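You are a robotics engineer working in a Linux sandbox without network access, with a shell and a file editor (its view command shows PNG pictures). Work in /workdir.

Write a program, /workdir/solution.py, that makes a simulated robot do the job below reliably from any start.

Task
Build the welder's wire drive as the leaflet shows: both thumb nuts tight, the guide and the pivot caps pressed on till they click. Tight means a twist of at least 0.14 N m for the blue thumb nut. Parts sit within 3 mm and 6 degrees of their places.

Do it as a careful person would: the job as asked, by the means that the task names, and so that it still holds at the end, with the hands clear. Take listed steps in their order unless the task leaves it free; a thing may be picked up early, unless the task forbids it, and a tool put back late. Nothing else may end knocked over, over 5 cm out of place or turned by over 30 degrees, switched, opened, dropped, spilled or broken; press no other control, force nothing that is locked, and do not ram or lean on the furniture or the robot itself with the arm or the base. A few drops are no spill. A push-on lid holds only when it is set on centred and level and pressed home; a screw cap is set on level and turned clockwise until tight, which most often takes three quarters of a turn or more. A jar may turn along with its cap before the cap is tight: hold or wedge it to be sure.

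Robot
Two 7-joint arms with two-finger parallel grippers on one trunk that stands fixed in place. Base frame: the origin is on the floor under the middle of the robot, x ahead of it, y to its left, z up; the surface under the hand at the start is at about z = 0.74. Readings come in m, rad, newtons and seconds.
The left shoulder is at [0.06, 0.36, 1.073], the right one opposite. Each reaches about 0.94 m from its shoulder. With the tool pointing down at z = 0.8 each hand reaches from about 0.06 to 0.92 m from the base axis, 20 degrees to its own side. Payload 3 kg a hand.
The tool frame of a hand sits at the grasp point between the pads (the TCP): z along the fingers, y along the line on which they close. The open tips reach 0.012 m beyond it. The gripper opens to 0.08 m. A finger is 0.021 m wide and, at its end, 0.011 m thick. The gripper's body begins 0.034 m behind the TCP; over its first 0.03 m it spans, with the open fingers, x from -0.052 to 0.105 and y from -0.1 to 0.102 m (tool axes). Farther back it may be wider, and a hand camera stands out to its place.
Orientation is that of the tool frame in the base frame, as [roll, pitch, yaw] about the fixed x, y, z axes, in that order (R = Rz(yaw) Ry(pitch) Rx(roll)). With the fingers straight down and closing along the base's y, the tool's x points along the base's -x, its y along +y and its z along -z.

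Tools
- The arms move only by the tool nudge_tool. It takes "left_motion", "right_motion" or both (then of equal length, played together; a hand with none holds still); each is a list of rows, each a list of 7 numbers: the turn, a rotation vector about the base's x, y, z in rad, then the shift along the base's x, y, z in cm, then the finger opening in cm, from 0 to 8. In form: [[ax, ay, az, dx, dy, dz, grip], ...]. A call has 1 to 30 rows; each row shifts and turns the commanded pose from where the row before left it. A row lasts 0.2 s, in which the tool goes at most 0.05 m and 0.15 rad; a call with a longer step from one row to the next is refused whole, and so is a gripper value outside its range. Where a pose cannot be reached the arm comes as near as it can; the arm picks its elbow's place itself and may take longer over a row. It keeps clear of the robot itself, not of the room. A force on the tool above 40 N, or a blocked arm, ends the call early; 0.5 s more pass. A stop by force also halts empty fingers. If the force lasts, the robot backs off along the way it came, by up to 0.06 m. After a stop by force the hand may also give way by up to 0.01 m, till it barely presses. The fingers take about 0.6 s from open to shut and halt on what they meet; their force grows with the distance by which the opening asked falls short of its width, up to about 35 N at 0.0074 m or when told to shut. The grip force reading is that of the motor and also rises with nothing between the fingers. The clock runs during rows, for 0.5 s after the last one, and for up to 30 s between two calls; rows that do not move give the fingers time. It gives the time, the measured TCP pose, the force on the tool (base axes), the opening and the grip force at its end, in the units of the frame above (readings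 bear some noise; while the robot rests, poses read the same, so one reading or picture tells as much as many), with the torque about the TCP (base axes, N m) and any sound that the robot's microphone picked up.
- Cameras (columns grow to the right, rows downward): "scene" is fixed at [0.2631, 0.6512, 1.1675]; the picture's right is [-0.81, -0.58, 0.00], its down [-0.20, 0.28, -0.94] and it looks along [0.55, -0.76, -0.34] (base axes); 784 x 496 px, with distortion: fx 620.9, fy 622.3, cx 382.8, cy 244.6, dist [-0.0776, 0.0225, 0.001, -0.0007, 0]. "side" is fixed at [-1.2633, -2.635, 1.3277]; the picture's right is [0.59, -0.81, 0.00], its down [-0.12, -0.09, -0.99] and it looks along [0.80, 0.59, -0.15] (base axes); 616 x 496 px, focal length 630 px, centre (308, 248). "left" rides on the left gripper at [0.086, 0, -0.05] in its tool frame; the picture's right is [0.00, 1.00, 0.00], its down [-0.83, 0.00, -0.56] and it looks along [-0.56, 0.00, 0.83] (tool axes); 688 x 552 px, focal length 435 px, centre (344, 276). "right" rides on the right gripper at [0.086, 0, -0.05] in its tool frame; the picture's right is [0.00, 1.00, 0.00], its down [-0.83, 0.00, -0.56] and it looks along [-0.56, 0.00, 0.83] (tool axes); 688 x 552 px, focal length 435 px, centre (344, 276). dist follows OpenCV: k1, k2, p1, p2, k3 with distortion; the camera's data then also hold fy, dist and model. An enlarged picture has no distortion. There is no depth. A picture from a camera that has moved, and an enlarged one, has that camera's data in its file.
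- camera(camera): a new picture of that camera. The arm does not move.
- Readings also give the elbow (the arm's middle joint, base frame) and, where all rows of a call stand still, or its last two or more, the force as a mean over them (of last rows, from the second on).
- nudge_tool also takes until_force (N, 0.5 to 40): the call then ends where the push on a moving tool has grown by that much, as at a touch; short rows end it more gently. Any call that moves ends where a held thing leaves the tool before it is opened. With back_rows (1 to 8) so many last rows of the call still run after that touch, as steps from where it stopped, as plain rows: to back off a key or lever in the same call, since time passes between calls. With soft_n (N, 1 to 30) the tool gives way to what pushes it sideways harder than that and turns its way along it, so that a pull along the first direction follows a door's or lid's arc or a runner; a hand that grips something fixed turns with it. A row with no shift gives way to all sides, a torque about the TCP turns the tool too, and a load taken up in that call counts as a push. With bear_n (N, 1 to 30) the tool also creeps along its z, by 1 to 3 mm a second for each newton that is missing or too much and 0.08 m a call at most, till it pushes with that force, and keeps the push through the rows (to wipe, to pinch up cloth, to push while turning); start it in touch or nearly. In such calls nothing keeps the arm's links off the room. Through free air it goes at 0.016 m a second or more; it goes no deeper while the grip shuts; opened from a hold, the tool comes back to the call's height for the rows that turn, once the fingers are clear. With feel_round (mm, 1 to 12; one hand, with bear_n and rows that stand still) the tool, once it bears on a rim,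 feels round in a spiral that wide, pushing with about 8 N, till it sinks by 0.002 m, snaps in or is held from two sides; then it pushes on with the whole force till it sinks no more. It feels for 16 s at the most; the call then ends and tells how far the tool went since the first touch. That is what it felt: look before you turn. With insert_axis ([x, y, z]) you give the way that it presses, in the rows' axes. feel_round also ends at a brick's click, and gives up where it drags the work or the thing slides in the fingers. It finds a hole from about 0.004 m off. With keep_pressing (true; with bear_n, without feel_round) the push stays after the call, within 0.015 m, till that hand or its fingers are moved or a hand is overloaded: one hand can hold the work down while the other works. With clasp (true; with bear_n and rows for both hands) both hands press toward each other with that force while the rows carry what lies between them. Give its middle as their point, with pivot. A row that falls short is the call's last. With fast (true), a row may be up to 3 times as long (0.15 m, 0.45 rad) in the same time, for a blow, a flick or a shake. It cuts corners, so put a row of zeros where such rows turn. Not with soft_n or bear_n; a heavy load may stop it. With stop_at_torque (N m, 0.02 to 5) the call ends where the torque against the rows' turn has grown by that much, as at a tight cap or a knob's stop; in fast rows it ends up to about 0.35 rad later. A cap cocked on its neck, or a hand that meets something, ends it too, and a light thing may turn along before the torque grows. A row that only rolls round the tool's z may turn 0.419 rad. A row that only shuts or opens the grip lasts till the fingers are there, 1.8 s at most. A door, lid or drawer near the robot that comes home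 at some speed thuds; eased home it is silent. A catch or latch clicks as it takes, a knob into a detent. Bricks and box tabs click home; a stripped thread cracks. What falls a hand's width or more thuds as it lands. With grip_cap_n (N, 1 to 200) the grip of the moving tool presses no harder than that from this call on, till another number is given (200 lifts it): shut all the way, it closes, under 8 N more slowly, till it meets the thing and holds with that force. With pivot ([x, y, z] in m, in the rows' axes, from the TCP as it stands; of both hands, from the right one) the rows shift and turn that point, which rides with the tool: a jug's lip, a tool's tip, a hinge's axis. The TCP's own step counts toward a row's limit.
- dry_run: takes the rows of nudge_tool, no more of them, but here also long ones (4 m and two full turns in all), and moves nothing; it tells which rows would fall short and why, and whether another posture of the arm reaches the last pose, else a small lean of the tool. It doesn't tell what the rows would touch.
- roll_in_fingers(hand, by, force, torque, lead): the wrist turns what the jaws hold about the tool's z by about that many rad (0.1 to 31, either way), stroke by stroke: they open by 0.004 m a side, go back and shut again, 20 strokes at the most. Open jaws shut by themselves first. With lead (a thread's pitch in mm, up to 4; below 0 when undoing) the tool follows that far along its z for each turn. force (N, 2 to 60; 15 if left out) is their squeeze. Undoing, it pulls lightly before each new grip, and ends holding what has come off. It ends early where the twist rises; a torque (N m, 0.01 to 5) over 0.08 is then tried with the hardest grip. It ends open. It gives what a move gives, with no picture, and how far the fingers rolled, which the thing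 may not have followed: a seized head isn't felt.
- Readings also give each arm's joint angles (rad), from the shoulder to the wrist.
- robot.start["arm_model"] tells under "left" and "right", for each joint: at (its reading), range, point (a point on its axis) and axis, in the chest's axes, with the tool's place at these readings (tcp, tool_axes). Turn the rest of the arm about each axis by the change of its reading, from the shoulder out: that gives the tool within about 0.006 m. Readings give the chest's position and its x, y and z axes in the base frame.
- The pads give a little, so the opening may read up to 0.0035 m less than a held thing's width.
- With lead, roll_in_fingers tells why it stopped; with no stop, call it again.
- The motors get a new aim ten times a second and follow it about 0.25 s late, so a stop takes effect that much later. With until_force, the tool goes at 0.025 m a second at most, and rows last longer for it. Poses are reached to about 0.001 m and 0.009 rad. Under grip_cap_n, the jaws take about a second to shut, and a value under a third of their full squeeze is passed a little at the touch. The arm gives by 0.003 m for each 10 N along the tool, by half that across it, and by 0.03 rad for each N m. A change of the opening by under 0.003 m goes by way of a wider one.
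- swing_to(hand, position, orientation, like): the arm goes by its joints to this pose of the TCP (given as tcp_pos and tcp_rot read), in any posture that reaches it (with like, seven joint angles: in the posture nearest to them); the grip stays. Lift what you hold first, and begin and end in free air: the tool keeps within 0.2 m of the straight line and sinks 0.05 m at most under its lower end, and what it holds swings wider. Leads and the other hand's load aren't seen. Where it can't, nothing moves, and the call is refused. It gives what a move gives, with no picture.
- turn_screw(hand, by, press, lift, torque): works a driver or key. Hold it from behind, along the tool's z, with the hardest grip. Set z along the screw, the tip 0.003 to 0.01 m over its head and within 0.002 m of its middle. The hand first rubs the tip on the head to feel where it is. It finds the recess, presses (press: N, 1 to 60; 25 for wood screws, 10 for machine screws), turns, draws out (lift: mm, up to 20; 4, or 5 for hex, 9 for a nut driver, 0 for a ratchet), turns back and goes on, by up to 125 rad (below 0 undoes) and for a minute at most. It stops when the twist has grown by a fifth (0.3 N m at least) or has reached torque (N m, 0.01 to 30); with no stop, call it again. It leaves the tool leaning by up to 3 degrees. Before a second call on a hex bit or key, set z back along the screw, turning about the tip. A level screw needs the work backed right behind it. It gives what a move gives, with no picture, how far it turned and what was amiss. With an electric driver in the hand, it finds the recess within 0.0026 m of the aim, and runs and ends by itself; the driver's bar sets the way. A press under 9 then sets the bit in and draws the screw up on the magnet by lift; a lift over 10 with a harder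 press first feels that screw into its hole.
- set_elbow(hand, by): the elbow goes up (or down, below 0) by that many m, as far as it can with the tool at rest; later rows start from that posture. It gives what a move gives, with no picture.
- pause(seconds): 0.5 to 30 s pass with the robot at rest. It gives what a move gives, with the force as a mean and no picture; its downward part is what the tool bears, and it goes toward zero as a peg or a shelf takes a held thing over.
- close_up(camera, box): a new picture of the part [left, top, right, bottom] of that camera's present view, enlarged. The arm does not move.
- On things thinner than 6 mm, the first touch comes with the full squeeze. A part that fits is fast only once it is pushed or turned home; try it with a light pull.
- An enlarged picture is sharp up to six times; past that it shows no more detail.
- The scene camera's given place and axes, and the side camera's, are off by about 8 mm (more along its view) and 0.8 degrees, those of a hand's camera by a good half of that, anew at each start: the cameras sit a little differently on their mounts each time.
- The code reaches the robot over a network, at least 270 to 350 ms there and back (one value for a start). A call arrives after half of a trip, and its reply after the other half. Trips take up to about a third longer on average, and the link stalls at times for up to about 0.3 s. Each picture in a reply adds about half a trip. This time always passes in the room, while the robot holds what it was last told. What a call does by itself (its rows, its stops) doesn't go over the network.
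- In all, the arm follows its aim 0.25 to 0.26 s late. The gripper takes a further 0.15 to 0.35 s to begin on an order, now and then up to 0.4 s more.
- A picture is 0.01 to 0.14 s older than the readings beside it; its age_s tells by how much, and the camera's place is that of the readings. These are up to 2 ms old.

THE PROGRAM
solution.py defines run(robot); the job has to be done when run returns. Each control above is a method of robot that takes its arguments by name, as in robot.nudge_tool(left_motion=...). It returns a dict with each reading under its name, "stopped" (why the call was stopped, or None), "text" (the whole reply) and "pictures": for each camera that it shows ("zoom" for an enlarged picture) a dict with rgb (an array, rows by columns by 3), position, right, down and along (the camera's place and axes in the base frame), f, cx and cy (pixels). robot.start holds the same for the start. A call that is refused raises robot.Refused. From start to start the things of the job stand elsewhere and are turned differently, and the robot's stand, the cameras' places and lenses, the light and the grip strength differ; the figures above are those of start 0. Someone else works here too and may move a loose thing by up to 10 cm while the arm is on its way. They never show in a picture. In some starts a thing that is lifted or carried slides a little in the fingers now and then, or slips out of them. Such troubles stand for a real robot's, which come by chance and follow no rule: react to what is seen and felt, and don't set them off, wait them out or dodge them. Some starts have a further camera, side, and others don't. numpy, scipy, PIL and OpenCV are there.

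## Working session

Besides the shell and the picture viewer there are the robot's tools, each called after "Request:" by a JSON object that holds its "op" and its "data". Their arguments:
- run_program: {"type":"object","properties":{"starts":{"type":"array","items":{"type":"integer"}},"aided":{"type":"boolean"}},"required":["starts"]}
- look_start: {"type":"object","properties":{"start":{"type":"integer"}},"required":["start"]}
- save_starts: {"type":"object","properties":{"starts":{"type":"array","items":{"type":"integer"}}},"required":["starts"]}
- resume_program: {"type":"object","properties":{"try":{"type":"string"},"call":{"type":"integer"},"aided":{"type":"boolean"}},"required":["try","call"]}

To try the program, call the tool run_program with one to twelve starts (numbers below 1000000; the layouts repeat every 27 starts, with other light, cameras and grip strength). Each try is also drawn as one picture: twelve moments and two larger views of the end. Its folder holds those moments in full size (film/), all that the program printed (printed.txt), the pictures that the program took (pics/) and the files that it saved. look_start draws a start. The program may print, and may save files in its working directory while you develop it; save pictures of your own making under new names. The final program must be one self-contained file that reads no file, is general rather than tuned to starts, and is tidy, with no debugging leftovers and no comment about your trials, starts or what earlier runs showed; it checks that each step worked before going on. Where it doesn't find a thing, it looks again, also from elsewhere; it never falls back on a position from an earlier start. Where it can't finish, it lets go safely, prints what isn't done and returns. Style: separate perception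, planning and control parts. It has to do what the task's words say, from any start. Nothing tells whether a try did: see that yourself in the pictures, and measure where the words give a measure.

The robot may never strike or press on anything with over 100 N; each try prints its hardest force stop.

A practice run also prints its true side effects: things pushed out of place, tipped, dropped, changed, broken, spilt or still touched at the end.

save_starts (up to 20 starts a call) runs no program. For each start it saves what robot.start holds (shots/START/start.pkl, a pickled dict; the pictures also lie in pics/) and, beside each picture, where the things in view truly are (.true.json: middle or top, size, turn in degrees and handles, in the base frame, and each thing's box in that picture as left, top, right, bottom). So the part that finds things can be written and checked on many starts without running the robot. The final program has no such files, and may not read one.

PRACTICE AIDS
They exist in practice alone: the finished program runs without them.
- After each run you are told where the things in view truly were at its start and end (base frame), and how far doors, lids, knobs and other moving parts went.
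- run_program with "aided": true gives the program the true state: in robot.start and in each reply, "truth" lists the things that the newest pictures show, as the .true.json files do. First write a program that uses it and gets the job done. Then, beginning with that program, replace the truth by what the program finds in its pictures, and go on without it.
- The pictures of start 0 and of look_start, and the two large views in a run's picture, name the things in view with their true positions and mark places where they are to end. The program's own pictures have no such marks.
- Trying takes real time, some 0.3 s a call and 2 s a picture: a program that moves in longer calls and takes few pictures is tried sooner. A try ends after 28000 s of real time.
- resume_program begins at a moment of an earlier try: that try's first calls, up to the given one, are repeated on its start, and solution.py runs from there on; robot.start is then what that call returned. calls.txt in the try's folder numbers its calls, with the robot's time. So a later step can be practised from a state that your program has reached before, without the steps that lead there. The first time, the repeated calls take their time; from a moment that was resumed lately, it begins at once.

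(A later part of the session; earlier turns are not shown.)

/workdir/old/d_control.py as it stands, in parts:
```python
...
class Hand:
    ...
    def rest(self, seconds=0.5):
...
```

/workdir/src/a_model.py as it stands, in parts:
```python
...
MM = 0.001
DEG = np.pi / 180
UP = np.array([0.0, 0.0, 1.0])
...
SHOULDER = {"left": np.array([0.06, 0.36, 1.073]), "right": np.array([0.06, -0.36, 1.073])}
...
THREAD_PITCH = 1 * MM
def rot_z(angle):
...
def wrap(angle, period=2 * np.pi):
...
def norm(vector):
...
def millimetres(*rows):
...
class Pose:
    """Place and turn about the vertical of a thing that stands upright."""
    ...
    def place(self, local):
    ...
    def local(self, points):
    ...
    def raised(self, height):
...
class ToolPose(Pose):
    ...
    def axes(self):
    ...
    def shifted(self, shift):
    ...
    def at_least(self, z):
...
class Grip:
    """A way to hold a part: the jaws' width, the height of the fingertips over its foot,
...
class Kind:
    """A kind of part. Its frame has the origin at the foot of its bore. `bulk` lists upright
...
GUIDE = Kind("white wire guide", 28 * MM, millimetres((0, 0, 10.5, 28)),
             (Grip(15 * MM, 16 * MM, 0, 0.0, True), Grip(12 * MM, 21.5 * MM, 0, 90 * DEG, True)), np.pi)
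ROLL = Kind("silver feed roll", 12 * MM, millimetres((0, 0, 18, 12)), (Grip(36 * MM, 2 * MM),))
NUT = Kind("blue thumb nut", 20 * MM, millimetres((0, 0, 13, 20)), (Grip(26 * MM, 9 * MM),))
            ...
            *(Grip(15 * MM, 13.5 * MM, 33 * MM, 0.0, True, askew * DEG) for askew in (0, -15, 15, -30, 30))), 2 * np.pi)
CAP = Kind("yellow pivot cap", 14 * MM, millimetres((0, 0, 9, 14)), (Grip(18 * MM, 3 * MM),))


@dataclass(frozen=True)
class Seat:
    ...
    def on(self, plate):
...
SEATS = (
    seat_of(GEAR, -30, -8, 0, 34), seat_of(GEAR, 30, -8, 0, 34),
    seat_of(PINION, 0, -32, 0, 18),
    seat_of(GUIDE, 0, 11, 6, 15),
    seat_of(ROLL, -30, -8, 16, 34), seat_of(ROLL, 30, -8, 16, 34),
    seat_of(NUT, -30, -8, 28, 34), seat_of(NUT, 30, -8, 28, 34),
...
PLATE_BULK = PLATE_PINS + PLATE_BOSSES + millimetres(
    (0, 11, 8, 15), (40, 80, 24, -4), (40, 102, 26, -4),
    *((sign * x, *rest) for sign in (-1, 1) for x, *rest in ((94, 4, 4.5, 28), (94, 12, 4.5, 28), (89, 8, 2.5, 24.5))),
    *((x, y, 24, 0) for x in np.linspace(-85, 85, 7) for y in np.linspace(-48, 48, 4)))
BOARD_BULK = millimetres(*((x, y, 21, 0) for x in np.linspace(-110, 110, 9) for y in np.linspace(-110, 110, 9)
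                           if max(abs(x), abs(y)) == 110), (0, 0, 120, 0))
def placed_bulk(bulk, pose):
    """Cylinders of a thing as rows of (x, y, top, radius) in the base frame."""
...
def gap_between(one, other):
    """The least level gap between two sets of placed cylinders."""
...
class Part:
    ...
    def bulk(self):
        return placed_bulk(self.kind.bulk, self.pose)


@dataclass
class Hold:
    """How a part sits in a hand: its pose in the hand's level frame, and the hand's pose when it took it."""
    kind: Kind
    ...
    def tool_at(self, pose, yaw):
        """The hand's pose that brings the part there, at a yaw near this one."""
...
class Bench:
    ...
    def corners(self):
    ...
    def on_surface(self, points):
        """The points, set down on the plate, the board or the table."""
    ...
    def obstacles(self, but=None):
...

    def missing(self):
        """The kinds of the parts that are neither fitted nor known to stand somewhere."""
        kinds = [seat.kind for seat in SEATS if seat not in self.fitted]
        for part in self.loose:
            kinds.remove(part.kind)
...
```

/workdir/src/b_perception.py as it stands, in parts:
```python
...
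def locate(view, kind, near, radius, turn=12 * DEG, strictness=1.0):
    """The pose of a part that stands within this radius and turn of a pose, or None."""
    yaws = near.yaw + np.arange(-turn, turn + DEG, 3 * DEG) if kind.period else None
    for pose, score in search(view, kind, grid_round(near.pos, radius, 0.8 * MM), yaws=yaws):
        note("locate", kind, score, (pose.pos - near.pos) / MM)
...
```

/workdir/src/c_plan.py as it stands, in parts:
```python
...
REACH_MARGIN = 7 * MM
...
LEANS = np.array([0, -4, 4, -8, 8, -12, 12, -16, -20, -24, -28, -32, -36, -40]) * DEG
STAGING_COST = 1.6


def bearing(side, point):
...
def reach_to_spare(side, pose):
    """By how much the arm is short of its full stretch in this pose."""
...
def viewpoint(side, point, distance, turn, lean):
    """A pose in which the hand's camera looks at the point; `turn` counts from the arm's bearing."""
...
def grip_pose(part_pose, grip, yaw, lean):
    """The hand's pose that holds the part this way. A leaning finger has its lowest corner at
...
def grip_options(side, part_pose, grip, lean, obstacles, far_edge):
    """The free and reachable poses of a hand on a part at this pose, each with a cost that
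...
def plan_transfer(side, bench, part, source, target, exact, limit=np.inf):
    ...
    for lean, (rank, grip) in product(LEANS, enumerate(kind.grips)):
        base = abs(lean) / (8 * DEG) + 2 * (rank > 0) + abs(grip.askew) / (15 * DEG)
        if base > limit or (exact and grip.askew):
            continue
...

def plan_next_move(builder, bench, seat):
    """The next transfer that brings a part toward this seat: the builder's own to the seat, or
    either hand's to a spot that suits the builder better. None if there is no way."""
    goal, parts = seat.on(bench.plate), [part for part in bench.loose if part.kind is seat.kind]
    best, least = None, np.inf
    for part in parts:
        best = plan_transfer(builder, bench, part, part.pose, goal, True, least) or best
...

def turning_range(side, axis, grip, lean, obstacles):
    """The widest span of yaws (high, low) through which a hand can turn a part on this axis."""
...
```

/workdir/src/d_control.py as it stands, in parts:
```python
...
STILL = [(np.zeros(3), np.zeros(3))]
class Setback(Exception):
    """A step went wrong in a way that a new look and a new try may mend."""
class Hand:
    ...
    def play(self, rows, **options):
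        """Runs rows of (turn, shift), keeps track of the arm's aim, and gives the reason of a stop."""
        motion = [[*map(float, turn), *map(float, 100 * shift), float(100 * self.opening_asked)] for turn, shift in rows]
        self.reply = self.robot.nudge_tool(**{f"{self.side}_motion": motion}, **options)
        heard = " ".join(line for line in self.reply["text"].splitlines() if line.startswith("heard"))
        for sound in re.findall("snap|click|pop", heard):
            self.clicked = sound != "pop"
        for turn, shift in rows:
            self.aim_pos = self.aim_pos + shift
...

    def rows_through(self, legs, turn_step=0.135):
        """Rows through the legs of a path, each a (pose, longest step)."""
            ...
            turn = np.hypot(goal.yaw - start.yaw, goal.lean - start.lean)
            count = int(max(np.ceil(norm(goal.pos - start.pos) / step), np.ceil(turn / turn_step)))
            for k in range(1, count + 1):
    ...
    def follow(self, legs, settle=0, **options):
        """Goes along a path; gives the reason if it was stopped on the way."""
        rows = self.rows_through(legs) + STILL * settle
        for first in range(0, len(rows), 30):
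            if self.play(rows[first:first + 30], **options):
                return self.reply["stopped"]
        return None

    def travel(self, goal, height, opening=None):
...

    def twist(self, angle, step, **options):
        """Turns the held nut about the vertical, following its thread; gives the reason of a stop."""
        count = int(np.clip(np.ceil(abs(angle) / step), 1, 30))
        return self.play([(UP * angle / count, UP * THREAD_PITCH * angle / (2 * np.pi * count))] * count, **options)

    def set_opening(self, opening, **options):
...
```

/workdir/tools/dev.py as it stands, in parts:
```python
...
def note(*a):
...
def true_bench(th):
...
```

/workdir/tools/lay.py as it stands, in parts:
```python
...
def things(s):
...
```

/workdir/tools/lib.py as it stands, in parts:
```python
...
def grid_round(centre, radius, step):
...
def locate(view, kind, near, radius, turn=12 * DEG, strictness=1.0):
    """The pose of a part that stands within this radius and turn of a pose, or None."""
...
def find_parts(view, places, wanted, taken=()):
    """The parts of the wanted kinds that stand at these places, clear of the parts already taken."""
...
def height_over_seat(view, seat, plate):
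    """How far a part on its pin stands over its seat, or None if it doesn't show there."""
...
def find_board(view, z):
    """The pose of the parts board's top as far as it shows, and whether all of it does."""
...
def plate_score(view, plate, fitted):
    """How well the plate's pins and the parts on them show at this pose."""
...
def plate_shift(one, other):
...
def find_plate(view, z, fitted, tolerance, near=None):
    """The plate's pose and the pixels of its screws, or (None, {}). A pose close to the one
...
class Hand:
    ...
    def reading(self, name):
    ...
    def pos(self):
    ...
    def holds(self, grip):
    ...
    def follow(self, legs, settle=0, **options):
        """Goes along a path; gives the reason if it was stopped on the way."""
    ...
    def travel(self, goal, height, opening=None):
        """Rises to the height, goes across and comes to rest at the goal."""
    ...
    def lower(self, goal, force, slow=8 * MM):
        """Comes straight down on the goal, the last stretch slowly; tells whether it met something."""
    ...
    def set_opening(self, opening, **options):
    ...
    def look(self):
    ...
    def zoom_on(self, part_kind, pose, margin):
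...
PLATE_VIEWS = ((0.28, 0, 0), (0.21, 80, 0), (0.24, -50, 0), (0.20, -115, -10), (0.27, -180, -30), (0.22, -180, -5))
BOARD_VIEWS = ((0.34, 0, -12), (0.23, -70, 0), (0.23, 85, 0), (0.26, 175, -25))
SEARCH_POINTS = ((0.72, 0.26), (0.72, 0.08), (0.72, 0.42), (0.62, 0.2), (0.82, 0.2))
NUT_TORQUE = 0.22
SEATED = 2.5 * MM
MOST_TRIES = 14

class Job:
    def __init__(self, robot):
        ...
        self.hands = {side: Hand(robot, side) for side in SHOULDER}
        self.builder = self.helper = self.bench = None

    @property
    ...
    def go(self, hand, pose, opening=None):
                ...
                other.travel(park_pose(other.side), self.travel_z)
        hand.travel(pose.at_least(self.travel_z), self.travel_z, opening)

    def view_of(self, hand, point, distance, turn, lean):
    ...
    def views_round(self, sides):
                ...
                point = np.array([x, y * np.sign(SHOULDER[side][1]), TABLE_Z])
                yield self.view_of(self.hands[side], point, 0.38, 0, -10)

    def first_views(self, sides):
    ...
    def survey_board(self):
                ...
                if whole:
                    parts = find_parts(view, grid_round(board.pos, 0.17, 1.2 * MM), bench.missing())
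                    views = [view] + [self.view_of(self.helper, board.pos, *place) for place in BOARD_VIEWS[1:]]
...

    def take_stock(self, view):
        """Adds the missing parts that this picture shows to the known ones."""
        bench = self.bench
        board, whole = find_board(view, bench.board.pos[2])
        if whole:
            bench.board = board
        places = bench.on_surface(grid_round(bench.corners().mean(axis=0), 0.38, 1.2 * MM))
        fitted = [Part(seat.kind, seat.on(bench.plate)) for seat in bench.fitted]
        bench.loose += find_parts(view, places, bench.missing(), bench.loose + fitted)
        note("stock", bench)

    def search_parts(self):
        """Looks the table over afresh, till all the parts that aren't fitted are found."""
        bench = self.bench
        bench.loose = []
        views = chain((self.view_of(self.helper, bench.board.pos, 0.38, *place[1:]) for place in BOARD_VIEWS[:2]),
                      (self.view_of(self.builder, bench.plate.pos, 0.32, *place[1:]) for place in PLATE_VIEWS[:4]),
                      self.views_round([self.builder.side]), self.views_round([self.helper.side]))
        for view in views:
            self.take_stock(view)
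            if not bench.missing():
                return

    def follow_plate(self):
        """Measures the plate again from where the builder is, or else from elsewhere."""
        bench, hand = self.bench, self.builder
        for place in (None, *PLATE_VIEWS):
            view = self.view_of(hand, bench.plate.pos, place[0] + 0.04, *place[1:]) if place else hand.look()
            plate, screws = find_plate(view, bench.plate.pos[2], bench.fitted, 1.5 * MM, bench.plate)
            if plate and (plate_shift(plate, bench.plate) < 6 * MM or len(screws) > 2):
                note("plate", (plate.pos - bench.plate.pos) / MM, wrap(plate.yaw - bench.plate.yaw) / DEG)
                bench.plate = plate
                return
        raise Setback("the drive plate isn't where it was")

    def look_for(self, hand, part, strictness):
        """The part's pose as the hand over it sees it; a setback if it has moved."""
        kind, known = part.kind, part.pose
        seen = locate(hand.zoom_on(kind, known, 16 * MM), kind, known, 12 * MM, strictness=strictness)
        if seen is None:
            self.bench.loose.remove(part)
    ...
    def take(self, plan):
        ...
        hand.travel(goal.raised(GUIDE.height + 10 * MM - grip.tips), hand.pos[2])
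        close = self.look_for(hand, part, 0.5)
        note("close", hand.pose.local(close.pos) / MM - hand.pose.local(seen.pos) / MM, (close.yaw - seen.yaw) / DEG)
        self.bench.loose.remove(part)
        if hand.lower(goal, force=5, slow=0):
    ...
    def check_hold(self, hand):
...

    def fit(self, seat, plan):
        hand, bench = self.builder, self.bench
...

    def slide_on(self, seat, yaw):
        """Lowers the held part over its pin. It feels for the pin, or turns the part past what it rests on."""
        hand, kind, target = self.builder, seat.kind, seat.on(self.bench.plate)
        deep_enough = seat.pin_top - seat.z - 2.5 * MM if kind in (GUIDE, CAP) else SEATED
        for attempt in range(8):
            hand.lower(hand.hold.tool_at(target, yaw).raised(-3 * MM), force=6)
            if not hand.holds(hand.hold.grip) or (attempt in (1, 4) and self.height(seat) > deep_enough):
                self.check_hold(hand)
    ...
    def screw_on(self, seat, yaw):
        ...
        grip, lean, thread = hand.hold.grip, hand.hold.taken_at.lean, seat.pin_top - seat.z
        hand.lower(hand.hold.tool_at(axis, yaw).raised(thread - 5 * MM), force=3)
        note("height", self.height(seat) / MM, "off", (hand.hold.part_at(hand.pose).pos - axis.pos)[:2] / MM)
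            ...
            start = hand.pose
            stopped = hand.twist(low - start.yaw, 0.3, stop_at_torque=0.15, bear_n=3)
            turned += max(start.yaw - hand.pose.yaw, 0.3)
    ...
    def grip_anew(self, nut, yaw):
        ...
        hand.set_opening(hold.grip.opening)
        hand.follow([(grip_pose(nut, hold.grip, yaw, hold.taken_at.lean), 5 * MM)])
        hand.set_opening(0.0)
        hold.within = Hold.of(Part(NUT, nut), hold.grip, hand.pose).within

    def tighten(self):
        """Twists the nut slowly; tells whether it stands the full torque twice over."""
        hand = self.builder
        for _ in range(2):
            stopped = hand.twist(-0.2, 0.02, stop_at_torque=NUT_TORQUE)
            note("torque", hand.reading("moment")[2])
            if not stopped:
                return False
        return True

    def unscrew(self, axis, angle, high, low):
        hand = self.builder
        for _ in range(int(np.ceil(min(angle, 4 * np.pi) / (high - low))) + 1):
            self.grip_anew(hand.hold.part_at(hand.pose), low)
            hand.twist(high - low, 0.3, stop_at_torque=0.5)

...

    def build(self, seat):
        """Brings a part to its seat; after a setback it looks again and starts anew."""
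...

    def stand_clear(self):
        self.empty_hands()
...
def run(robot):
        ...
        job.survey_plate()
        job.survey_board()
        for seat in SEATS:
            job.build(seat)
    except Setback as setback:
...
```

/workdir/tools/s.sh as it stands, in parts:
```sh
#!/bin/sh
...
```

```bash
cd /workdir && mkdir -p old/src_013 && cp src/* old/src_013/ && python3 - <<'E'
import re
def sub(path, old, new, count=1):
    s=open(path).read()
    assert s.count(old)>=1, (path, old)
    assert count!=1 or s.count(old)==1, (path, old, s.count(old))
    open(path,'w').write(s.replace(old,new))

A='src/a_model.py'; B='src/b_perception.py'; C='src/c_plan.py'; D='src/d_control.py'; E='src/e_job.py'
sub(A,'''CAP = Kind("yellow pivot cap", 14 * MM, millimetres((0, 0, 9, 14)), (Grip(18 * MM, 3 * MM),))
''','''CAP = Kind("yellow pivot cap", 14 * MM, millimetres((0, 0, 9, 14)), (Grip(18 * MM, 3 * MM),))
SHAFT_GRIP = Grip(10 * MM, 9 * MM)
''')
sub(A,'''    def missing(self):
        """The kinds of the parts that are neither fitted nor known to stand somewhere."""
        kinds = [seat.kind for seat in SEATS if seat not in self.fitted]
        for part in self.loose:''','''    def unfitted(self):
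        return [seat.kind for seat in SEATS if seat not in self.fitted]

    def missing(self):
        """The kinds of the parts that are neither fitted nor known to stand somewhere."""
        kinds = self.unfitted()
        for part in self.loose:''')
sub(B,'''    yaws = near.yaw + np.arange(-turn, turn + DEG, 3 * DEG) if kind.period else None
''','''    yaws = near.yaw + (np.arange(-turn, turn + DEG, 3 * DEG) if kind.period else np.zeros(1))
''')

# planning
sub(C,'''STAGING_COST = 1.6
''','''STAGING_COST = 1.6
LONGEST_PULL = 35 * MM
''')
sub(C,'''        base = abs(lean) / (8 * DEG) + 2 * (rank > 0) + abs(grip.askew) / (15 * DEG)
''','''        base = abs(lean) / (5 * DEG if exact and kind in (ROLL, NUT) else 8 * DEG)
        base += 2 * (rank > 0) + abs(grip.askew) / (15 * DEG)
''')
sub(C,'''def plan_next_move(builder, bench, seat):
    """The next transfer that brings a part toward this seat: the builder's own to the seat, or
    either hand's to a spot that suits the builder better. None if there is no way."""
    goal, parts = seat.on(bench.plate), [part for part in bench.loose if part.kind is seat.kind]
    best, least = None, np.inf
''','''def plan_next_move(builder, bench, seat, parts):
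    """The next transfer that brings one of the parts toward this seat: the builder's own to the
    seat, or either hand's to a spot that suits the builder better. None if there is no way."""
    goal, best, least = seat.on(bench.plate), None, np.inf
''')
sub(C,'''def turning_range(''','''def plan_pull(side, bench):
    """The hand's pose on a shaft, and the shift that brings all seats within the reach of an
    upright hand; None if they are already, or if the plate can't be drawn nearer."""
    plate = bench.plate
    lack = max(REACH_MARGIN - reach_to_spare(side, grip_pose(seat.on(plate), seat.kind.grips[0], 0, 0)) for seat in SEATS)
    shift = -min(lack + 8 * MM, LONGEST_PULL) * rot_z(bearing(side, plate.pos))[:, 0]
    others = np.concatenate([placed_bulk(BOARD_BULK, bench.board), *(part.bulk for part in bench.loose)])
    if lack < 0 or gap_between(placed_bulk(PLATE_BULK, Pose(plate.pos + shift, plate.yaw)), others) < 10 * MM:
        return None
    options = [(cost + abs(lean) / (8 * DEG) + abs(np.cos(pose.yaw - bearing(side, plate.pos))), pose)
               for seat, lean in product(SEATS[:2], LEANS[:7])
               for pose, cost in grip_options(side, seat.on(plate), SHAFT_GRIP, lean, bench.obstacles(), np.inf)]
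    return (min(options, key=lambda option: option[0])[1], shift) if options else None


def turning_range(''')

# control
sub(D,'''        self.reply = self.robot.nudge_tool(**{f"{self.side}_motion": motion}, **options)
''','''        try:
            self.reply = self.robot.nudge_tool(**{f"{self.side}_motion": motion}, **options)
        except self.robot.Refused as refusal:
            raise Setback(f"a move of the {self.side} hand was refused: {refusal}") from refusal
''')
sub(D,'''    def rows_through(self, legs, turn_step=0.135):''','''    def rows_through(self, legs):''')
sub(D,'''np.ceil(turn / turn_step)))''','''np.ceil(turn / 0.135)))''')
sub(D,'''    def twist(self, angle, step, **options):
        """Turns the held nut about the vertical, following its thread; gives the reason of a stop."""
        count = int(np.clip(np.ceil(abs(angle) / step), 1, 30))
        return self.play([(UP * angle / count, UP * THREAD_PITCH * angle / (2 * np.pi * count))] * count, **options)
''','''    def twist(self, angle, lead, settle=0, **options):
        """Turns about the vertical and rises by the lead for each turn; gives the reason of a stop."""
        upright = abs(self.pose.lean) < 2 * DEG
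        count = int(np.ceil(abs(angle) / (0.3 if upright else 0.135)))
        rows = [(angle / count * (-self.axes[:, 2] if upright else UP), angle / count * lead / (2 * np.pi) * UP)]
        return self.run_rows(rows * count + STILL * settle, **options)
''')
sub(D,'''        rows = self.rows_through(legs) + STILL * settle
        for first in range(0, len(rows), 30):
            if self.play(rows[first:first + 30], **options):
                return self.reply["stopped"]
        return None
''','''        return self.run_rows(self.rows_through(legs) + STILL * settle, **options)
''')
sub(D,'''    def rows_through(self, legs):''','''    def run_rows(self, rows, **options):
        for first in range(0, len(rows), 30):
            if self.play(rows[first:first + 30], **options):
                return self.reply["stopped"]
        return None

    def rows_through(self, legs):''')
E
grep -n "" src/d_control.py | sed -n 45,125p
```

```text
45:        return ToolPose(self.pos, middle + wrap(np.arctan2(-axes[0, 1], axes[1, 1]) - middle), np.arcsin(-axes[2, 0]))
46:
47:    def holds(self, grip):
48:        return -4.5 * MM < self.opening - grip.width < 2 * MM
49:
50:    # ---- moves
51:
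52:    def play(self, rows, **options):
53:        """Runs rows of (turn, shift), keeps track of the arm's aim, and gives the reason of a stop."""
54:        motion = [[*map(float, turn), *map(float, 100 * shift), float(100 * self.opening_asked)] for turn, shift in rows]
55:        try:
56:            self.reply = self.robot.nudge_tool(**{f"{self.side}_motion": motion}, **options)
57:        except self.robot.Refused as refusal:
58:            raise Setback(f"a move of the {self.side} hand was refused: {refusal}") from refusal
59:        heard = " ".join(line for line in self.reply["text"].splitlines() if line.startswith("heard"))
60:        for sound in re.findall("snap|click|pop", heard):
61:            self.clicked = sound != "pop"
62:        for turn, shift in rows:
63:            self.aim_pos = self.aim_pos + shift
64:            self.aim_axes = Rotation.from_rotvec(turn).as_matrix() @ self.aim_axes
65:        lag = Rotation.from_matrix(self.axes @ self.aim_axes.T).as_rotvec()
66:        note("play", self, options, (self.pos - self.aim_pos) / MM)
67:        yielded = self.reply["stopped"] or {"bear_n", "soft_n"} & set(options) or norm(self.pos - self.aim_pos) > 8 * MM
68:        self.aim_pos = self.aim_pos + (1.0 if yielded else 0.3) * (self.pos - self.aim_pos)
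69:        self.aim_axes = Rotation.from_rotvec((1.0 if yielded else 0.5) * lag).as_matrix() @ self.aim_axes
70:        return self.reply["stopped"]
71:
72:    def run_rows(self, rows, **options):
73:        for first in range(0, len(rows), 30):
74:            if self.play(rows[first:first + 30], **options):
75:                return self.reply["stopped"]
76:        return None
77:
78:    def rows_through(self, legs):
79:        """Rows through the legs of a path, each a (pose, longest step)."""
80:        rows, start = [], replace(self.pose, pos=self.aim_pos)
81:        pos, axes = self.aim_pos, self.aim_axes
82:        for goal, step in legs:
83:            turn = np.hypot(goal.yaw - start.yaw, goal.lean - start.lean)
84:            count = int(max(np.ceil(norm(goal.pos - start.pos) / step), np.ceil(turn / 0.135)))
85:            for k in range(1, count + 1):
86:                pose = within_reach(self.side, start.blend(goal, k / count), 2 * MM)
87:                rows.append((Rotation.from_matrix(pose.axes @ axes.T).as_rotvec(), pose.pos - pos))
88:                pos, axes = pose.pos, pose.axes
89:            start = goal
90:        return rows
91:
92:    def follow(self, legs, settle=0, **options):
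93:        """Goes along a path; gives the reason if it was stopped on the way."""
94:        return self.run_rows(self.rows_through(legs) + STILL * settle, **options)
95:
96:    def travel(self, goal, height, opening=None):
97:        """Rises to the height, goes across and comes to rest at the goal."""
98:        step = 25 * MM if self.hold else 38 * MM
99:        legs = [(goal.at_least(height), step)] + [(goal, step)] * int(goal.pos[2] < height)
100:        if self.pos[2] < height - 8 * MM:
101:            legs.insert(0, (self.pose.at_least(height), 20 * MM))
102:        if opening is not None:
103:            self.opening_asked = opening
104:        stop = self.follow(legs, settle=2)
105:        if stop:
106:            raise Setback(f"the {self.side} hand was stopped on its way: {stop}")
107:
108:    def lower(self, goal, force, slow=8 * MM):
109:        """Comes straight down on the goal, the last stretch slowly; tells whether it met something."""
110:        line = goal.at_least(self.aim_pos[2] - 5 * MM)
111:        return bool(self.follow([(line, 5 * MM), (goal.raised(min(slow, line.pos[2] - goal.pos[2])), 5 * MM),
112:                                 (goal, 1.6 * MM)], until_force=force))
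113:
114:    def lift(self, height, force):
115:        """Goes straight up, gently; tells whether something held it back."""
116:        return bool(self.follow([(replace(self.pose, pos=self.aim_pos + height * UP), 4 * MM)], until_force=force))
117:
118:    def twist(self, angle, lead, settle=0, **options):
119:        """Turns about the vertical and rises by the lead for each turn; gives the reason of a stop."""
120:        upright = abs(self.pose.lean) < 2 * DEG
121:        count = int(np.ceil(abs(angle) / (0.3 if upright else 0.135)))
122:        rows = [(angle / count * (-self.axes[:, 2] if upright else UP), angle / count * lead / (2 * np.pi) * UP)]
123:        return self.run_rows(rows * count + STILL * settle, **options)
124:
125:    def set_opening(self, opening, **options):
```

```bash
cd /workdir && W=260 tools/s.sh 013_start113 | tail -22; grep -h "heard" runs/013_start*/notes.txt | cut -c1-230 | head -12; grep -h "stopped" runs/013_start9/notes.txt | grep -v "changed by as much\|torque grew" | cut -c1-330 | head
```

```text
== 013_start113

gear l4 w48: L0.6 L0.5 | c[-0.4 -0.0] | P[-0.3 -0.2 0. ] -0.0 | S0.0 0.0 0.7 | h 26.2 off [0.8 -0.8] | h -0.4 off [-0.2 -0.4] | seen -1.20
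gear l4 w48: L0.6 L0.5 | c[0.0 -0.0] | P[0.0 0.2 0. ] -0.0 | S0.0 0.0 0.7 | h 0.4 off [0.3 0.4 ] | seen -0.80
pinion l0 w18: L0.7 L0.6 | c[0.2 0.1] | P[0.3 -0.1] | S0.0 0.0 0.7 | h 0.1 off [0.7 0.0] | seen -0.80
guide r-24 w15: L0.8 L0.7 | c[0.2 0.1 0. ] -1.0 | S0.2 -2.0 0.5 | set down [-0.8 1.0 -0.8]
guide l0 w15: L0.8 L0.6 | c[0.1 -0.0 0. ] 0.1 | P[-0.0 0.0 0. ] 0.0 | S0.0 0.0 0.7 | h 6.5 off [0.0 -0.6] *snap | h -0.4 off [-0.3 -0.2] | seen 0.00
roll l0 w36: L0.9 L0.8 | c[-0.2 -0.0] | P[0.1 -0.1 0. ] -0.0 | S-0.2 0.0 0.5 | h -0.4 off [0.1 -0.0] | seen 0.00
roll l4 w36: L0.8 L0.8 | c[-0.6 -0.1] | P[-0.1 0.2 0. ] 0.0 | S0.0 0.0 0.5 | h 0.0 off [-0.4 0.3] | seen -0.40
nut l0 w26: L0.7 L0.7 | c[-0.1 -0.1] | P[0.8 0.4 0. ] 0.6 | S0.0 0.0 0.7 | h 5.2 off [-0.9 -0.0] | torque -0.0 @1897 | torque -0.1 @1897 | seen -0.40
nut l4 w26: L0.7 L0.6 | c[0.4 0.1] | P[-0.9 -0.3 0. ] -0.6 | S0.0 0.0 0.7 | h 5.8 off [0.5 -0.4] | torque -0.0 @1899 | torque -0.1 @1899 | seen -0.40
arm r0 w20: L0.8 L0.7 | c[0.1 0.1 0. ] -0.0 | S0.0 0.0 0.7 | set down [-0.2 -0.5 -0.1]
arm l0 w20: L0.7 L0.7 | c[-0.1 0.1 0. ] -0.0 | P[-0.9 -0.4 0. ] -0.5 | S0.0 0.0 0.8 | h 0.2 off [0.0 0.1] | seen 0.00
arm r-40 w63: L0.8 L0.8 | c[-0.1 0.0 0. ] -0.1 | S0.7 0.0 0.6 | set down [0.8 0.4 0.6]
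arm l0 w20: L0.7 L0.7 | c[0.1 0.0 0. ] -0.5 | P[-0.1 0.0 0. ] -0.0 | S0.0 0.0 0.7 | h -0.1 off [0.1 -0.3] | seen 0.00
cap l0 w18: L0.8 L0.7 | c[-0.1 -0.0] | P[-0.1 -0.0 0. ] 0.0 | S1.5 0.0 0.9 | h 1.0 off [0.2 -0.2] *snap | pressed -0.6 | seen 0.40
cap r0 w18: L0.8 L0.8 | c[-0.0 -0.1] | S0.0 0.0 0.8 | set down [0.0 0.9 -0.6 ]
cap l0 w18: L0.8 L0.7 | c[0.2 -0.0] | P[0.1 -0.0 0. ] -0.0 | S0.0 0.0 0.9 | h 0.8 off [0.1 -0.1] *snap | pressed -0.2 | seen 0.40

play l t291.6 p[764.2 174.2 820.2] y15 F[0.1, -0.4, -0.6] M[-0.04, -0.08, 0.02] o13.8 g30.4 heard: snap stopped in row 19 (left hand): the force on the tool changed by as much as was asked; the commanded pose now lies on the row's
play l t920.1 p[687.8 167.9 840.6] y-20 F[0.8, 0.3, 0.5] M[0.0, 0.01, 0.06] o17.1 g30.4 heard: snap stopped in row 11 (left hand): the force on the tool changed by as much as was asked; the commanded pose now lies on the row's lin
play l t981.4 p[833.3 207.8 840.8] y-10 F[-1.7, -2.0, 16.8] M[-0.01, 0.06, -0.05] o17.2 g29.9 heard: snap {'until_force': 16} [ 0.3  -0.4  11.14]
play l t247.1 p[689.8 240.6 819.3] y-88 F[1.2, -0.4, 0.3] M[-0.02, -0.04, 0.04] o13.9 g20.4 the left tool went since the first touch: [-0.0003, 0.0003, -0.0008] heard: snap stopped in row 5 (left hand): it sank and bears again, or
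play l t784.5 p[701.  317.2 841.1] y-0 F[0.3, 0.1, 0.1] M[0.05, -0.05, 0.03] o16.7 g21.8 heard: snap stopped in row 7 (left hand): the force on the tool changed by as much as was asked; the commanded pose now lies on the row's lin
play l t855.5 p[705.4 166.5 839.7] y-20 F[0.7, 0.6, 0.6] M[0.08, -0.09, 0.07] o16.6 g21.3 heard: snap stopped in row 7 (left hand): the force on the tool changed by as much as was asked; the commanded pose now lies on the row's li
play l t194.2 p[728.  150.8 820.2] y-4 F[-0.5, 1.2, 1.5] M[0.03, 0.02, 0.02] o14.0 g29.0 the left tool went since the first touch: [-0.0007, 0.0007, -0.0071] heard: snap stopped in row 5 (left hand): it sank and bears again, or is
play l t99.5 p[577.  300.2 933.1] y47 F[0.8, -0.4, -1.6] M[-0.02, 0.02, -0.01] o0.0 g22.9 stopped in row 9 (left hand): the held thing left the tool; the commanded pose is now the measured one {} [-33.07  -7.17  51.33]
SETBACK the left hand was stopped on its way: stopped in row 9 (left hand): the held thing left the tool; the commanded pose is now the measured one
play l t164.4 p[610.4 307.5 806.3] y90 F[0.3, -0.6, 1.0] M[-0.02, -0.04, 0.02] o46.9 g29.3 the left tool went since the first touch: [0.0001, 0.0, -0.0014] stopped in row 5 (left hand): it sank and bears again, or is held from two sides; the commanded pose is now the measured one {'bear_n': 10, 'feel_round': 3, 'insert_axis': [0
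play l t178.9 p[610.3 307.5 806. ] y90 F[1.4, -0.3, 0.2] M[0.03, -0.1, 0.0] o46.9 g30.2 the left tool went since the first touch: [-0.0003, -0.0002, -0.0015] stopped in row 5 (left hand): it sank and bears again, or is held from two sides; the commanded pose is now the measured one {'bear_n': 10, 'feel_round': 3, 'insert_axis': 
play l t191.2 p[610.1 307.5 806. ] y91 F[1.1, 0.1, 0.3] M[-0.01, -0.04, -0.01] o46.9 g29.8 the left tool went since the first touch: [0.0001, -0.0001, -0.0018] stopped in row 5 (left hand): it sank and bears again, or is held from two sides; the commanded pose is now the measured one {'bear_n': 10, 'feel_round': 4, 'insert_axis'
play l t207.8 p[610.2 307.8 806.1] y91 F[0.8, -1.1, 1.2] M[0.0, 0.06, 0.04] o46.9 g30.2 the left tool went since the first touch: [0.0003, 0.0001, -0.0015] stopped in row 5 (left hand): it sank and bears again, or is held from two sides; the commanded pose is now the measured one {'bear_n': 10, 'feel_round': 4, 'insert_axis': [0
play l t245.9 p[609.3 307.2 806. ] y90 F[0.9, 0.5, 1.2] M[0.03, 0.08, 0.02] o46.9 g29.5 the left tool went since the first touch: [-0.0001, -0.0001, -0.0011] stopped in row 5 (left hand): it sank and bears again, or is held from two sides; the commanded pose is now the measured one {'bear_n': 10, 'feel_round': 5, 'insert_axis': 
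play l t315.1 p[597.4  92.9 874. ] y70 F[0.2, 0.1, 1.1] M[-0.05, -0.02, 0.01] o0.0 g23.7 stopped in row 7 (left hand): the held thing left the tool; the commanded pose is now the measured one {} [ -12.9  -214.84   -7.82]
SETBACK the left hand was stopped on its way: stopped in row 7 (left hand): the held thing left the tool; the commanded pose is now the measured one
play l t379.6 p[608.1 306.7 806.2] y91 F[1.6, -0.8, 0.3] M[0.02, 0.02, 0.03] o47.0 g30.4 the left tool went since the first touch: [0.0004, -0.0003, -0.0017] stopped in row 5 (left hand): it sank and bears again, or is held from two sides; the commanded pose is now the measured one {'bear_n': 10, 'feel_round': 3, 'insert_axis': 
```

```bash
cd /workdir && python3 - <<'E'
def sub(path, old, new):
    s=open(path).read()
    assert s.count(old)==1, (path, old, s.count(old))
    open(path,'w').write(s.replace(old,new))
def between(path, start, end, new):
    s=open(path).read()
    i=s.index(start); j=s.index(end,i)
    open(path,'w').write(s[:i]+new+s[j:])
A='src/a_model.py'; B='src/b_perception.py'; C='src/c_plan.py'; D='src/d_control.py'; E='src/e_job.py'

sub(D,'''    def lower(self, goal, force, slow=8 * MM):''','''    def lower(self, goal, force, slow):''')
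sub(E,'''        self.builder = self.helper = self.bench = None
''','''        self.builder = self.helper = self.at_work = self.bench = None
''')
sub(E,'''        hand.travel(pose.at_least(self.travel_z), self.travel_z, opening)
''','''        self.at_work = hand
        hand.travel(pose.at_least(self.travel_z), self.travel_z, opening)
''')
sub(E,'''                yield self.view_of(self.hands[side], point, 0.38, 0, -10)
''','''                yield self.view_of(self.hands[side], point, 0.38, 0, -10)
''')
sub(E,'''                    parts = find_parts(view, grid_round(board.pos, 0.17, 1.2 * MM), bench.missing())''','''                    parts = find_parts(view, grid_round(board.pos, 0.17, 1.2 * MM), bench.unfitted())''')
between(E,'    def take_stock(self, view):','    def look_for(self','''    def take_stock(self, view):
        """Brings the list of loose parts up to date with what this picture shows."""
        bench = self.bench
        board, whole = find_board(view, bench.board.pos[2])
        if whole:
            bench.board = board
        places = grid_round(bench.corners().mean(axis=0), 0.38, 1.2 * MM)
        places = places[np.minimum(*(norm(places[:, :2] - at[:2]) for at in SHOULDER.values())) < FARTHEST_PART]
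        fitted = [Part(seat.kind, seat.on(bench.plate)) for seat in bench.fitted]
        seen = find_parts(view, bench.on_surface(places), bench.unfitted(), fitted)
        unseen = [known for known in bench.loose if not any(known.is_at(part) for part in seen)]
        for part in seen:
            if not any(part.is_at(known) for known in bench.loose) and self.is_real(part):
                stale = [known for known in unseen if known.kind is part.kind and known in bench.loose]
                if part.kind not in bench.missing() and stale:
                    bench.loose.remove(min(stale, key=lambda known: norm(known.pose.pos - part.pose.pos)))
                if part.kind in bench.missing():
                    bench.loose.append(part)
        note("stock", bench)

    def is_real(self, part):
        """A part that shows off the board has to show from close by as well."""
        if abs(part.pose.pos[2] - self.bench.board.pos[2]) < MM:
            return True
        hand = min(self.hands.values(), key=lambda hand: norm(SHOULDER[hand.side] - part.pose.pos))
        self.go(hand, viewpoint(hand.side, part.pose.pos, 0.2, 30 * DEG, 0.0))
        pose = locate(hand.zoom_on(part.kind, part.pose, 16 * MM), part.kind, part.pose, 7 * MM)
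        part.pose = pose or part.pose
        return pose is not None

    def search_parts(self):
        """Looks for the missing parts: first where a hand was last at work, then all over the table."""
        bench, hand = self.bench, self.at_work
        spot = bench.on_surface(hand.pos)
        views = chain((self.view_of(hand, spot, 0.27, turn, 0) for turn in (0, 80)),
                      (self.view_of(self.helper, bench.board.pos, 0.38, *place[1:]) for place in BOARD_VIEWS[:2]),
                      (self.view_of(self.builder, bench.plate.pos, 0.32, *place[1:]) for place in PLATE_VIEWS[:4]),
                      self.views_round([self.builder.side]), self.views_round([self.helper.side]))
        for view in views:
            self.take_stock(view)
            if not bench.missing():
                return

    def measure_plate(self, view):
        """Takes the plate's pose from its screws in this picture; tells whether that could be done."""
        bench = self.bench
        plate, screws = find_plate(view, bench.plate.pos[2], bench.fitted, 1.5 * MM, bench.plate)
        if not plate or (plate_shift(plate, bench.plate) > 6 * MM and len(screws) < 3):
            return False
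        note("plate", (plate.pos - bench.plate.pos) / MM, wrap(plate.yaw - bench.plate.yaw) / DEG)
        bench.plate = plate
        return True

    def follow_plate(self):
        """Measures the plate again from where the builder is, or else from elsewhere."""
        hand, middle = self.builder, self.bench.plate.pos
        views = chain([hand.look()], (self.view_of(hand, middle, far + 0.04, *place) for far, *place in PLATE_VIEWS),
                      self.views_round([hand.side]))
        if not any(self.measure_plate(view) for view in views):
            raise Setback("the drive plate isn't where it was")

''')
sub(A,'''        return placed_bulk(self.kind.bulk, self.pose)

''','''        return placed_bulk(self.kind.bulk, self.pose)

    def is_at(self, other):
        return self.kind is other.kind and norm(self.pose.pos[:2] - other.pose.pos[:2]) < 10 * MM

''')
sub(E,'''NUT_TORQUE = 0.22
''','''FARTHEST_PART = 0.89
NUT_TORQUE = 0.22
''')
sub(E,'''        close = self.look_for(hand, part, 0.5)
        note("close", hand.pose.local(close.pos) / MM - hand.pose.local(seen.pos) / MM, (close.yaw - seen.yaw) / DEG)
''','''        self.look_for(hand, part, 0.5)
''')
between(E,'    def fit(self, seat, plan):','    def slide_on(self','''    def draw_plate_near(self):
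        """Draws the plate by a shaft toward the builder, if some seat is beyond its reach."""
        hand, bench = self.builder, self.bench
        if plan := plan_pull(hand.side, bench):
            self.go(hand, plan[0], SHAFT_GRIP.opening)
            self.follow_plate()
        if plan := plan_pull(hand.side, bench):
            pose, shift = plan
            note("PULL", pose.pos / MM, pose.yaw / DEG, pose.lean / DEG, shift / MM)
            self.go(hand, pose, SHAFT_GRIP.opening)
            if not hand.lower(pose, force=5, slow=0):
                hand.set_opening(0.0)
                if hand.holds(SHAFT_GRIP):
                    hand.follow([(pose.shifted(shift), 3 * MM)], until_force=33)
                    bench.plate = Pose(bench.plate.pos + (hand.pos - pose.pos) * [1, 1, 0], bench.plate.yaw)
                hand.set_opening(SHAFT_GRIP.opening)
            self.go(hand, hand.pose)
            self.follow_plate()

    def aim_at(self, seat, plan):
        """Brings the held part over its seat, as the plate shows from there; gives the hand's yaw."""
        hand, bench = self.builder, self.bench
        self.go(hand, hand.hold.tool_at(plan.target, plan.place.yaw))
        view = hand.look()
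        in_place = self.measure_plate(view) or plate_score(view, bench.plate, bench.fitted) > 0.15
        note("platescore", plate_score(view, bench.plate, bench.fitted))
        if not in_place or norm(seat.on(bench.plate).pos - plan.target.pos) > 8 * MM:
            self.empty_hands()
            self.go(hand, viewpoint(hand.side, bench.plate.pos, 0.32, 0.0, 0.0))
            self.follow_plate()
            raise Setback("the drive plate has moved")
        self.check_hold(hand)
        return hand.hold.tool_at(seat.on(bench.plate), plan.place.yaw).yaw

    def fit(self, seat, plan):
        hand = self.builder
        self.take(plan)
        yaw = self.aim_at(seat, plan)
        if seat.kind is NUT:
            self.screw_on(seat, yaw)
        elif seat.kind in (GUIDE, CAP):
            self.slide_on(seat, yaw, seat.pin_top - seat.z - 2.5 * MM)
            self.press_home(seat)
        else:
            self.drop_on(seat, yaw)
        self.let_go(hand)
        self.follow_plate()
        self.check_seat(seat)
        self.bench.fitted.append(seat)

    def seen_height(self, seat):
        """How far a part stands over this seat, as seen from one side after another; None if there is none."""
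        hand, bench, height = self.builder, self.bench, None
        for turn in (None, 80, -50):
            if turn:
                self.go(hand, viewpoint(hand.side, seat.on(bench.plate).pos, 0.2, turn * DEG, 0.0))
            seen = height_over_seat(hand.zoom_on(seat.kind, seat.on(bench.plate), 15 * MM), seat, bench.plate)
            note("SEEN", seat.kind, seen and seen / MM)
            height = height if seen is None else seen
            if seen is not None and seen < SEEN_SEATED:
                break
        return height

    def check_seat(self, seat):
        """Sees that a part stays on its seat without the hand."""
        height = self.seen_height(seat)
        if height is not None and height > SEEN_SEATED:
            self.bench.loose.append(Part(seat.kind, seat.on(self.bench.plate).raised(height)))
        if height is None or height > SEEN_SEATED:
            raise Setback(f"the {seat} isn't on its seat")

    def drop_on(self, seat, yaw):
        """Puts a loose-fitting part on its pin. One that sticks halfway is left to its own weight."""
        try:
            self.slide_on(seat, yaw, SEATED)
        except Setback:
            if self.height(seat) > seat.pin_top - seat.z - 4 * MM:
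                raise

''')
sub(E,'''SEATED = 2.5 * MM
''','''SEATED, SEEN_SEATED = 2.5 * MM, 3.2 * MM
''')
sub(E,'''    def slide_on(self, seat, yaw):''','''    def slide_on(self, seat, yaw, deep_enough):''')
sub(E,'''        deep_enough = seat.pin_top - seat.z - 2.5 * MM if kind in (GUIDE, CAP) else SEATED
''','')
sub(E,'''            hand.lower(hand.hold.tool_at(target, yaw).raised(-3 * MM), force=6)
''','''            hand.lower(hand.hold.tool_at(target, yaw).raised(-3 * MM), force=4, slow=seat.pin_top - seat.z + 7 * MM)
''')
sub(E,'''raised(thread - 5 * MM), force=3)''','''raised(thread - 5 * MM), force=3, slow=10 * MM)''')
sub(E,'''hand.twist(low - start.yaw, 0.3, stop_at_torque=0.15, bear_n=3)''','''hand.twist(low - start.yaw, THREAD_PITCH, stop_at_torque=0.15, bear_n=3)''')
sub(E,'''            hand.twist(high - low, 0.3, stop_at_torque=0.5)''','''            hand.twist(high - low, THREAD_PITCH, stop_at_torque=0.5)''')
sub(E,'''        hand.follow([(grip_pose(nut, hold.grip, yaw, hold.taken_at.lean), 5 * MM)])
''','''        goal = grip_pose(nut, hold.grip, yaw, hold.taken_at.lean)
        if abs(goal.lean) < 2 * DEG:
            hand.twist(yaw - hand.pose.yaw, 0.0)
        hand.follow([(goal, 5 * MM)])
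''')
between(E,'    def tighten(self):','    def unscrew(','''    def tighten(self):
        """Twists the nut on in small steps; tells whether it comes to bear the full torque at rest."""
        hand, torques = self.builder, []
        for _ in range(25):
            hand.twist(-0.012, THREAD_PITCH, settle=3)
            torques.append(hand.reading("moment")[2])
            note("torque", torques[-1], hand.pose.yaw / DEG)
            if len(torques) > 1 and min(torques[-2:]) > NUT_TORQUE:
                return True
        return False

''')
between(E,'    def build(self, seat):','    def stand_clear(','''    def next_move(self, seat):
        """The next transfer for this seat. A part that lies on the plate is in the way, so it goes first."""
        bench = self.bench
        parts = [part for part in bench.loose if part.kind is seat.kind]
        astray = [part for part in parts if part.pose.pos[2] > bench.plate.pos[2] - MM]
        return (plan_next_move(self.builder.side, bench, seat, astray)
                or plan_next_move(self.builder.side, bench, seat, parts))

    def build(self, seat):
        """Brings a part to its seat; after a setback it looks again and starts anew."""
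        trouble = None
        for _ in range(MOST_TRIES):
            try:
                self.empty_hands()
                if self.bench.missing():
                    self.search_parts()
                plan = self.next_move(seat)
                note("PLAN", seat.kind, plan)
                if plan is None:
                    break
                if plan.to_seat:
                    return self.fit(seat, plan)
                self.stage(plan)
            except Setback as setback:
                note("SETBACK", setback)
                trouble = setback
        raise Setback(trouble or f"no hand can take a {seat.kind.name}")

''')
sub(E,'''        job.survey_board()
''','''        job.survey_board()
        job.draw_plate_near()
''')
E
sed -i 's/plan_next_move(.left.,b,seat)/plan_next_move("left",b,seat,[p for p in b.loose if p.kind is seat.kind])/' tools/plansim.py
cat >> tools/dev.py <<'E'
_tighten=Job.tighten; PROBED=[]
def _probe(self):
    ok=_tighten(self)
    if ok and not PROBED:
        PROBED.append(1); h=self.builder
        for k in range(14):
            h.twist(0.012, THREAD_PITCH, settle=3); note('back',h.reading('moment')[2],h.pose.yaw/DEG)
        return _tighten(self)
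    return ok
Job.tighten=_probe
E
sh tools/mk.sh && NO_NOTES=1 python3 - <<'E'
import sys; sys.path.insert(0,'tools')
from lib import *
from lay import things
for s in (6,16,17,20,22,26,0):
    b=true_bench(things(s)); p=plan_pull('left',b)
    print(s, p and (p[0].pos*1000,p[0].yaw/DEG,p[0].lean/DEG,p[1]*1000))
E
python3 -m pyflakes solution.py 2>/dev/null | head
```

```text
6 (array([796.18, 210.51, 807.  ]), np.float64(80.0), np.float64(0.0), array([-15.38,   3.66,  -0.  ]))
16 (array([843.47, 253.28, 807.  ]), np.float64(-100.0), np.float64(0.0), array([-25.38,   2.47,  -0.  ]))
17 (array([762.71, 224.34, 807.  ]), np.float64(-100.0), np.float64(0.0), array([-13.93,   2.34,  -0.  ]))
20 (array([796.39, 179.3 , 807.  ]), np.float64(80.0), np.float64(0.0), array([-18.4 ,   4.13,  -0.  ]))
22 (array([811.39, 199.68, 807.  ]), np.float64(-100.0), np.float64(0.0), array([-25.06,   4.3 ,  -0.  ]))
26 (array([803.12, 178.91, 807.  ]), np.float64(80.0), np.float64(0.0), array([-34.24,   7.27,  -0.  ]))
0 None
```

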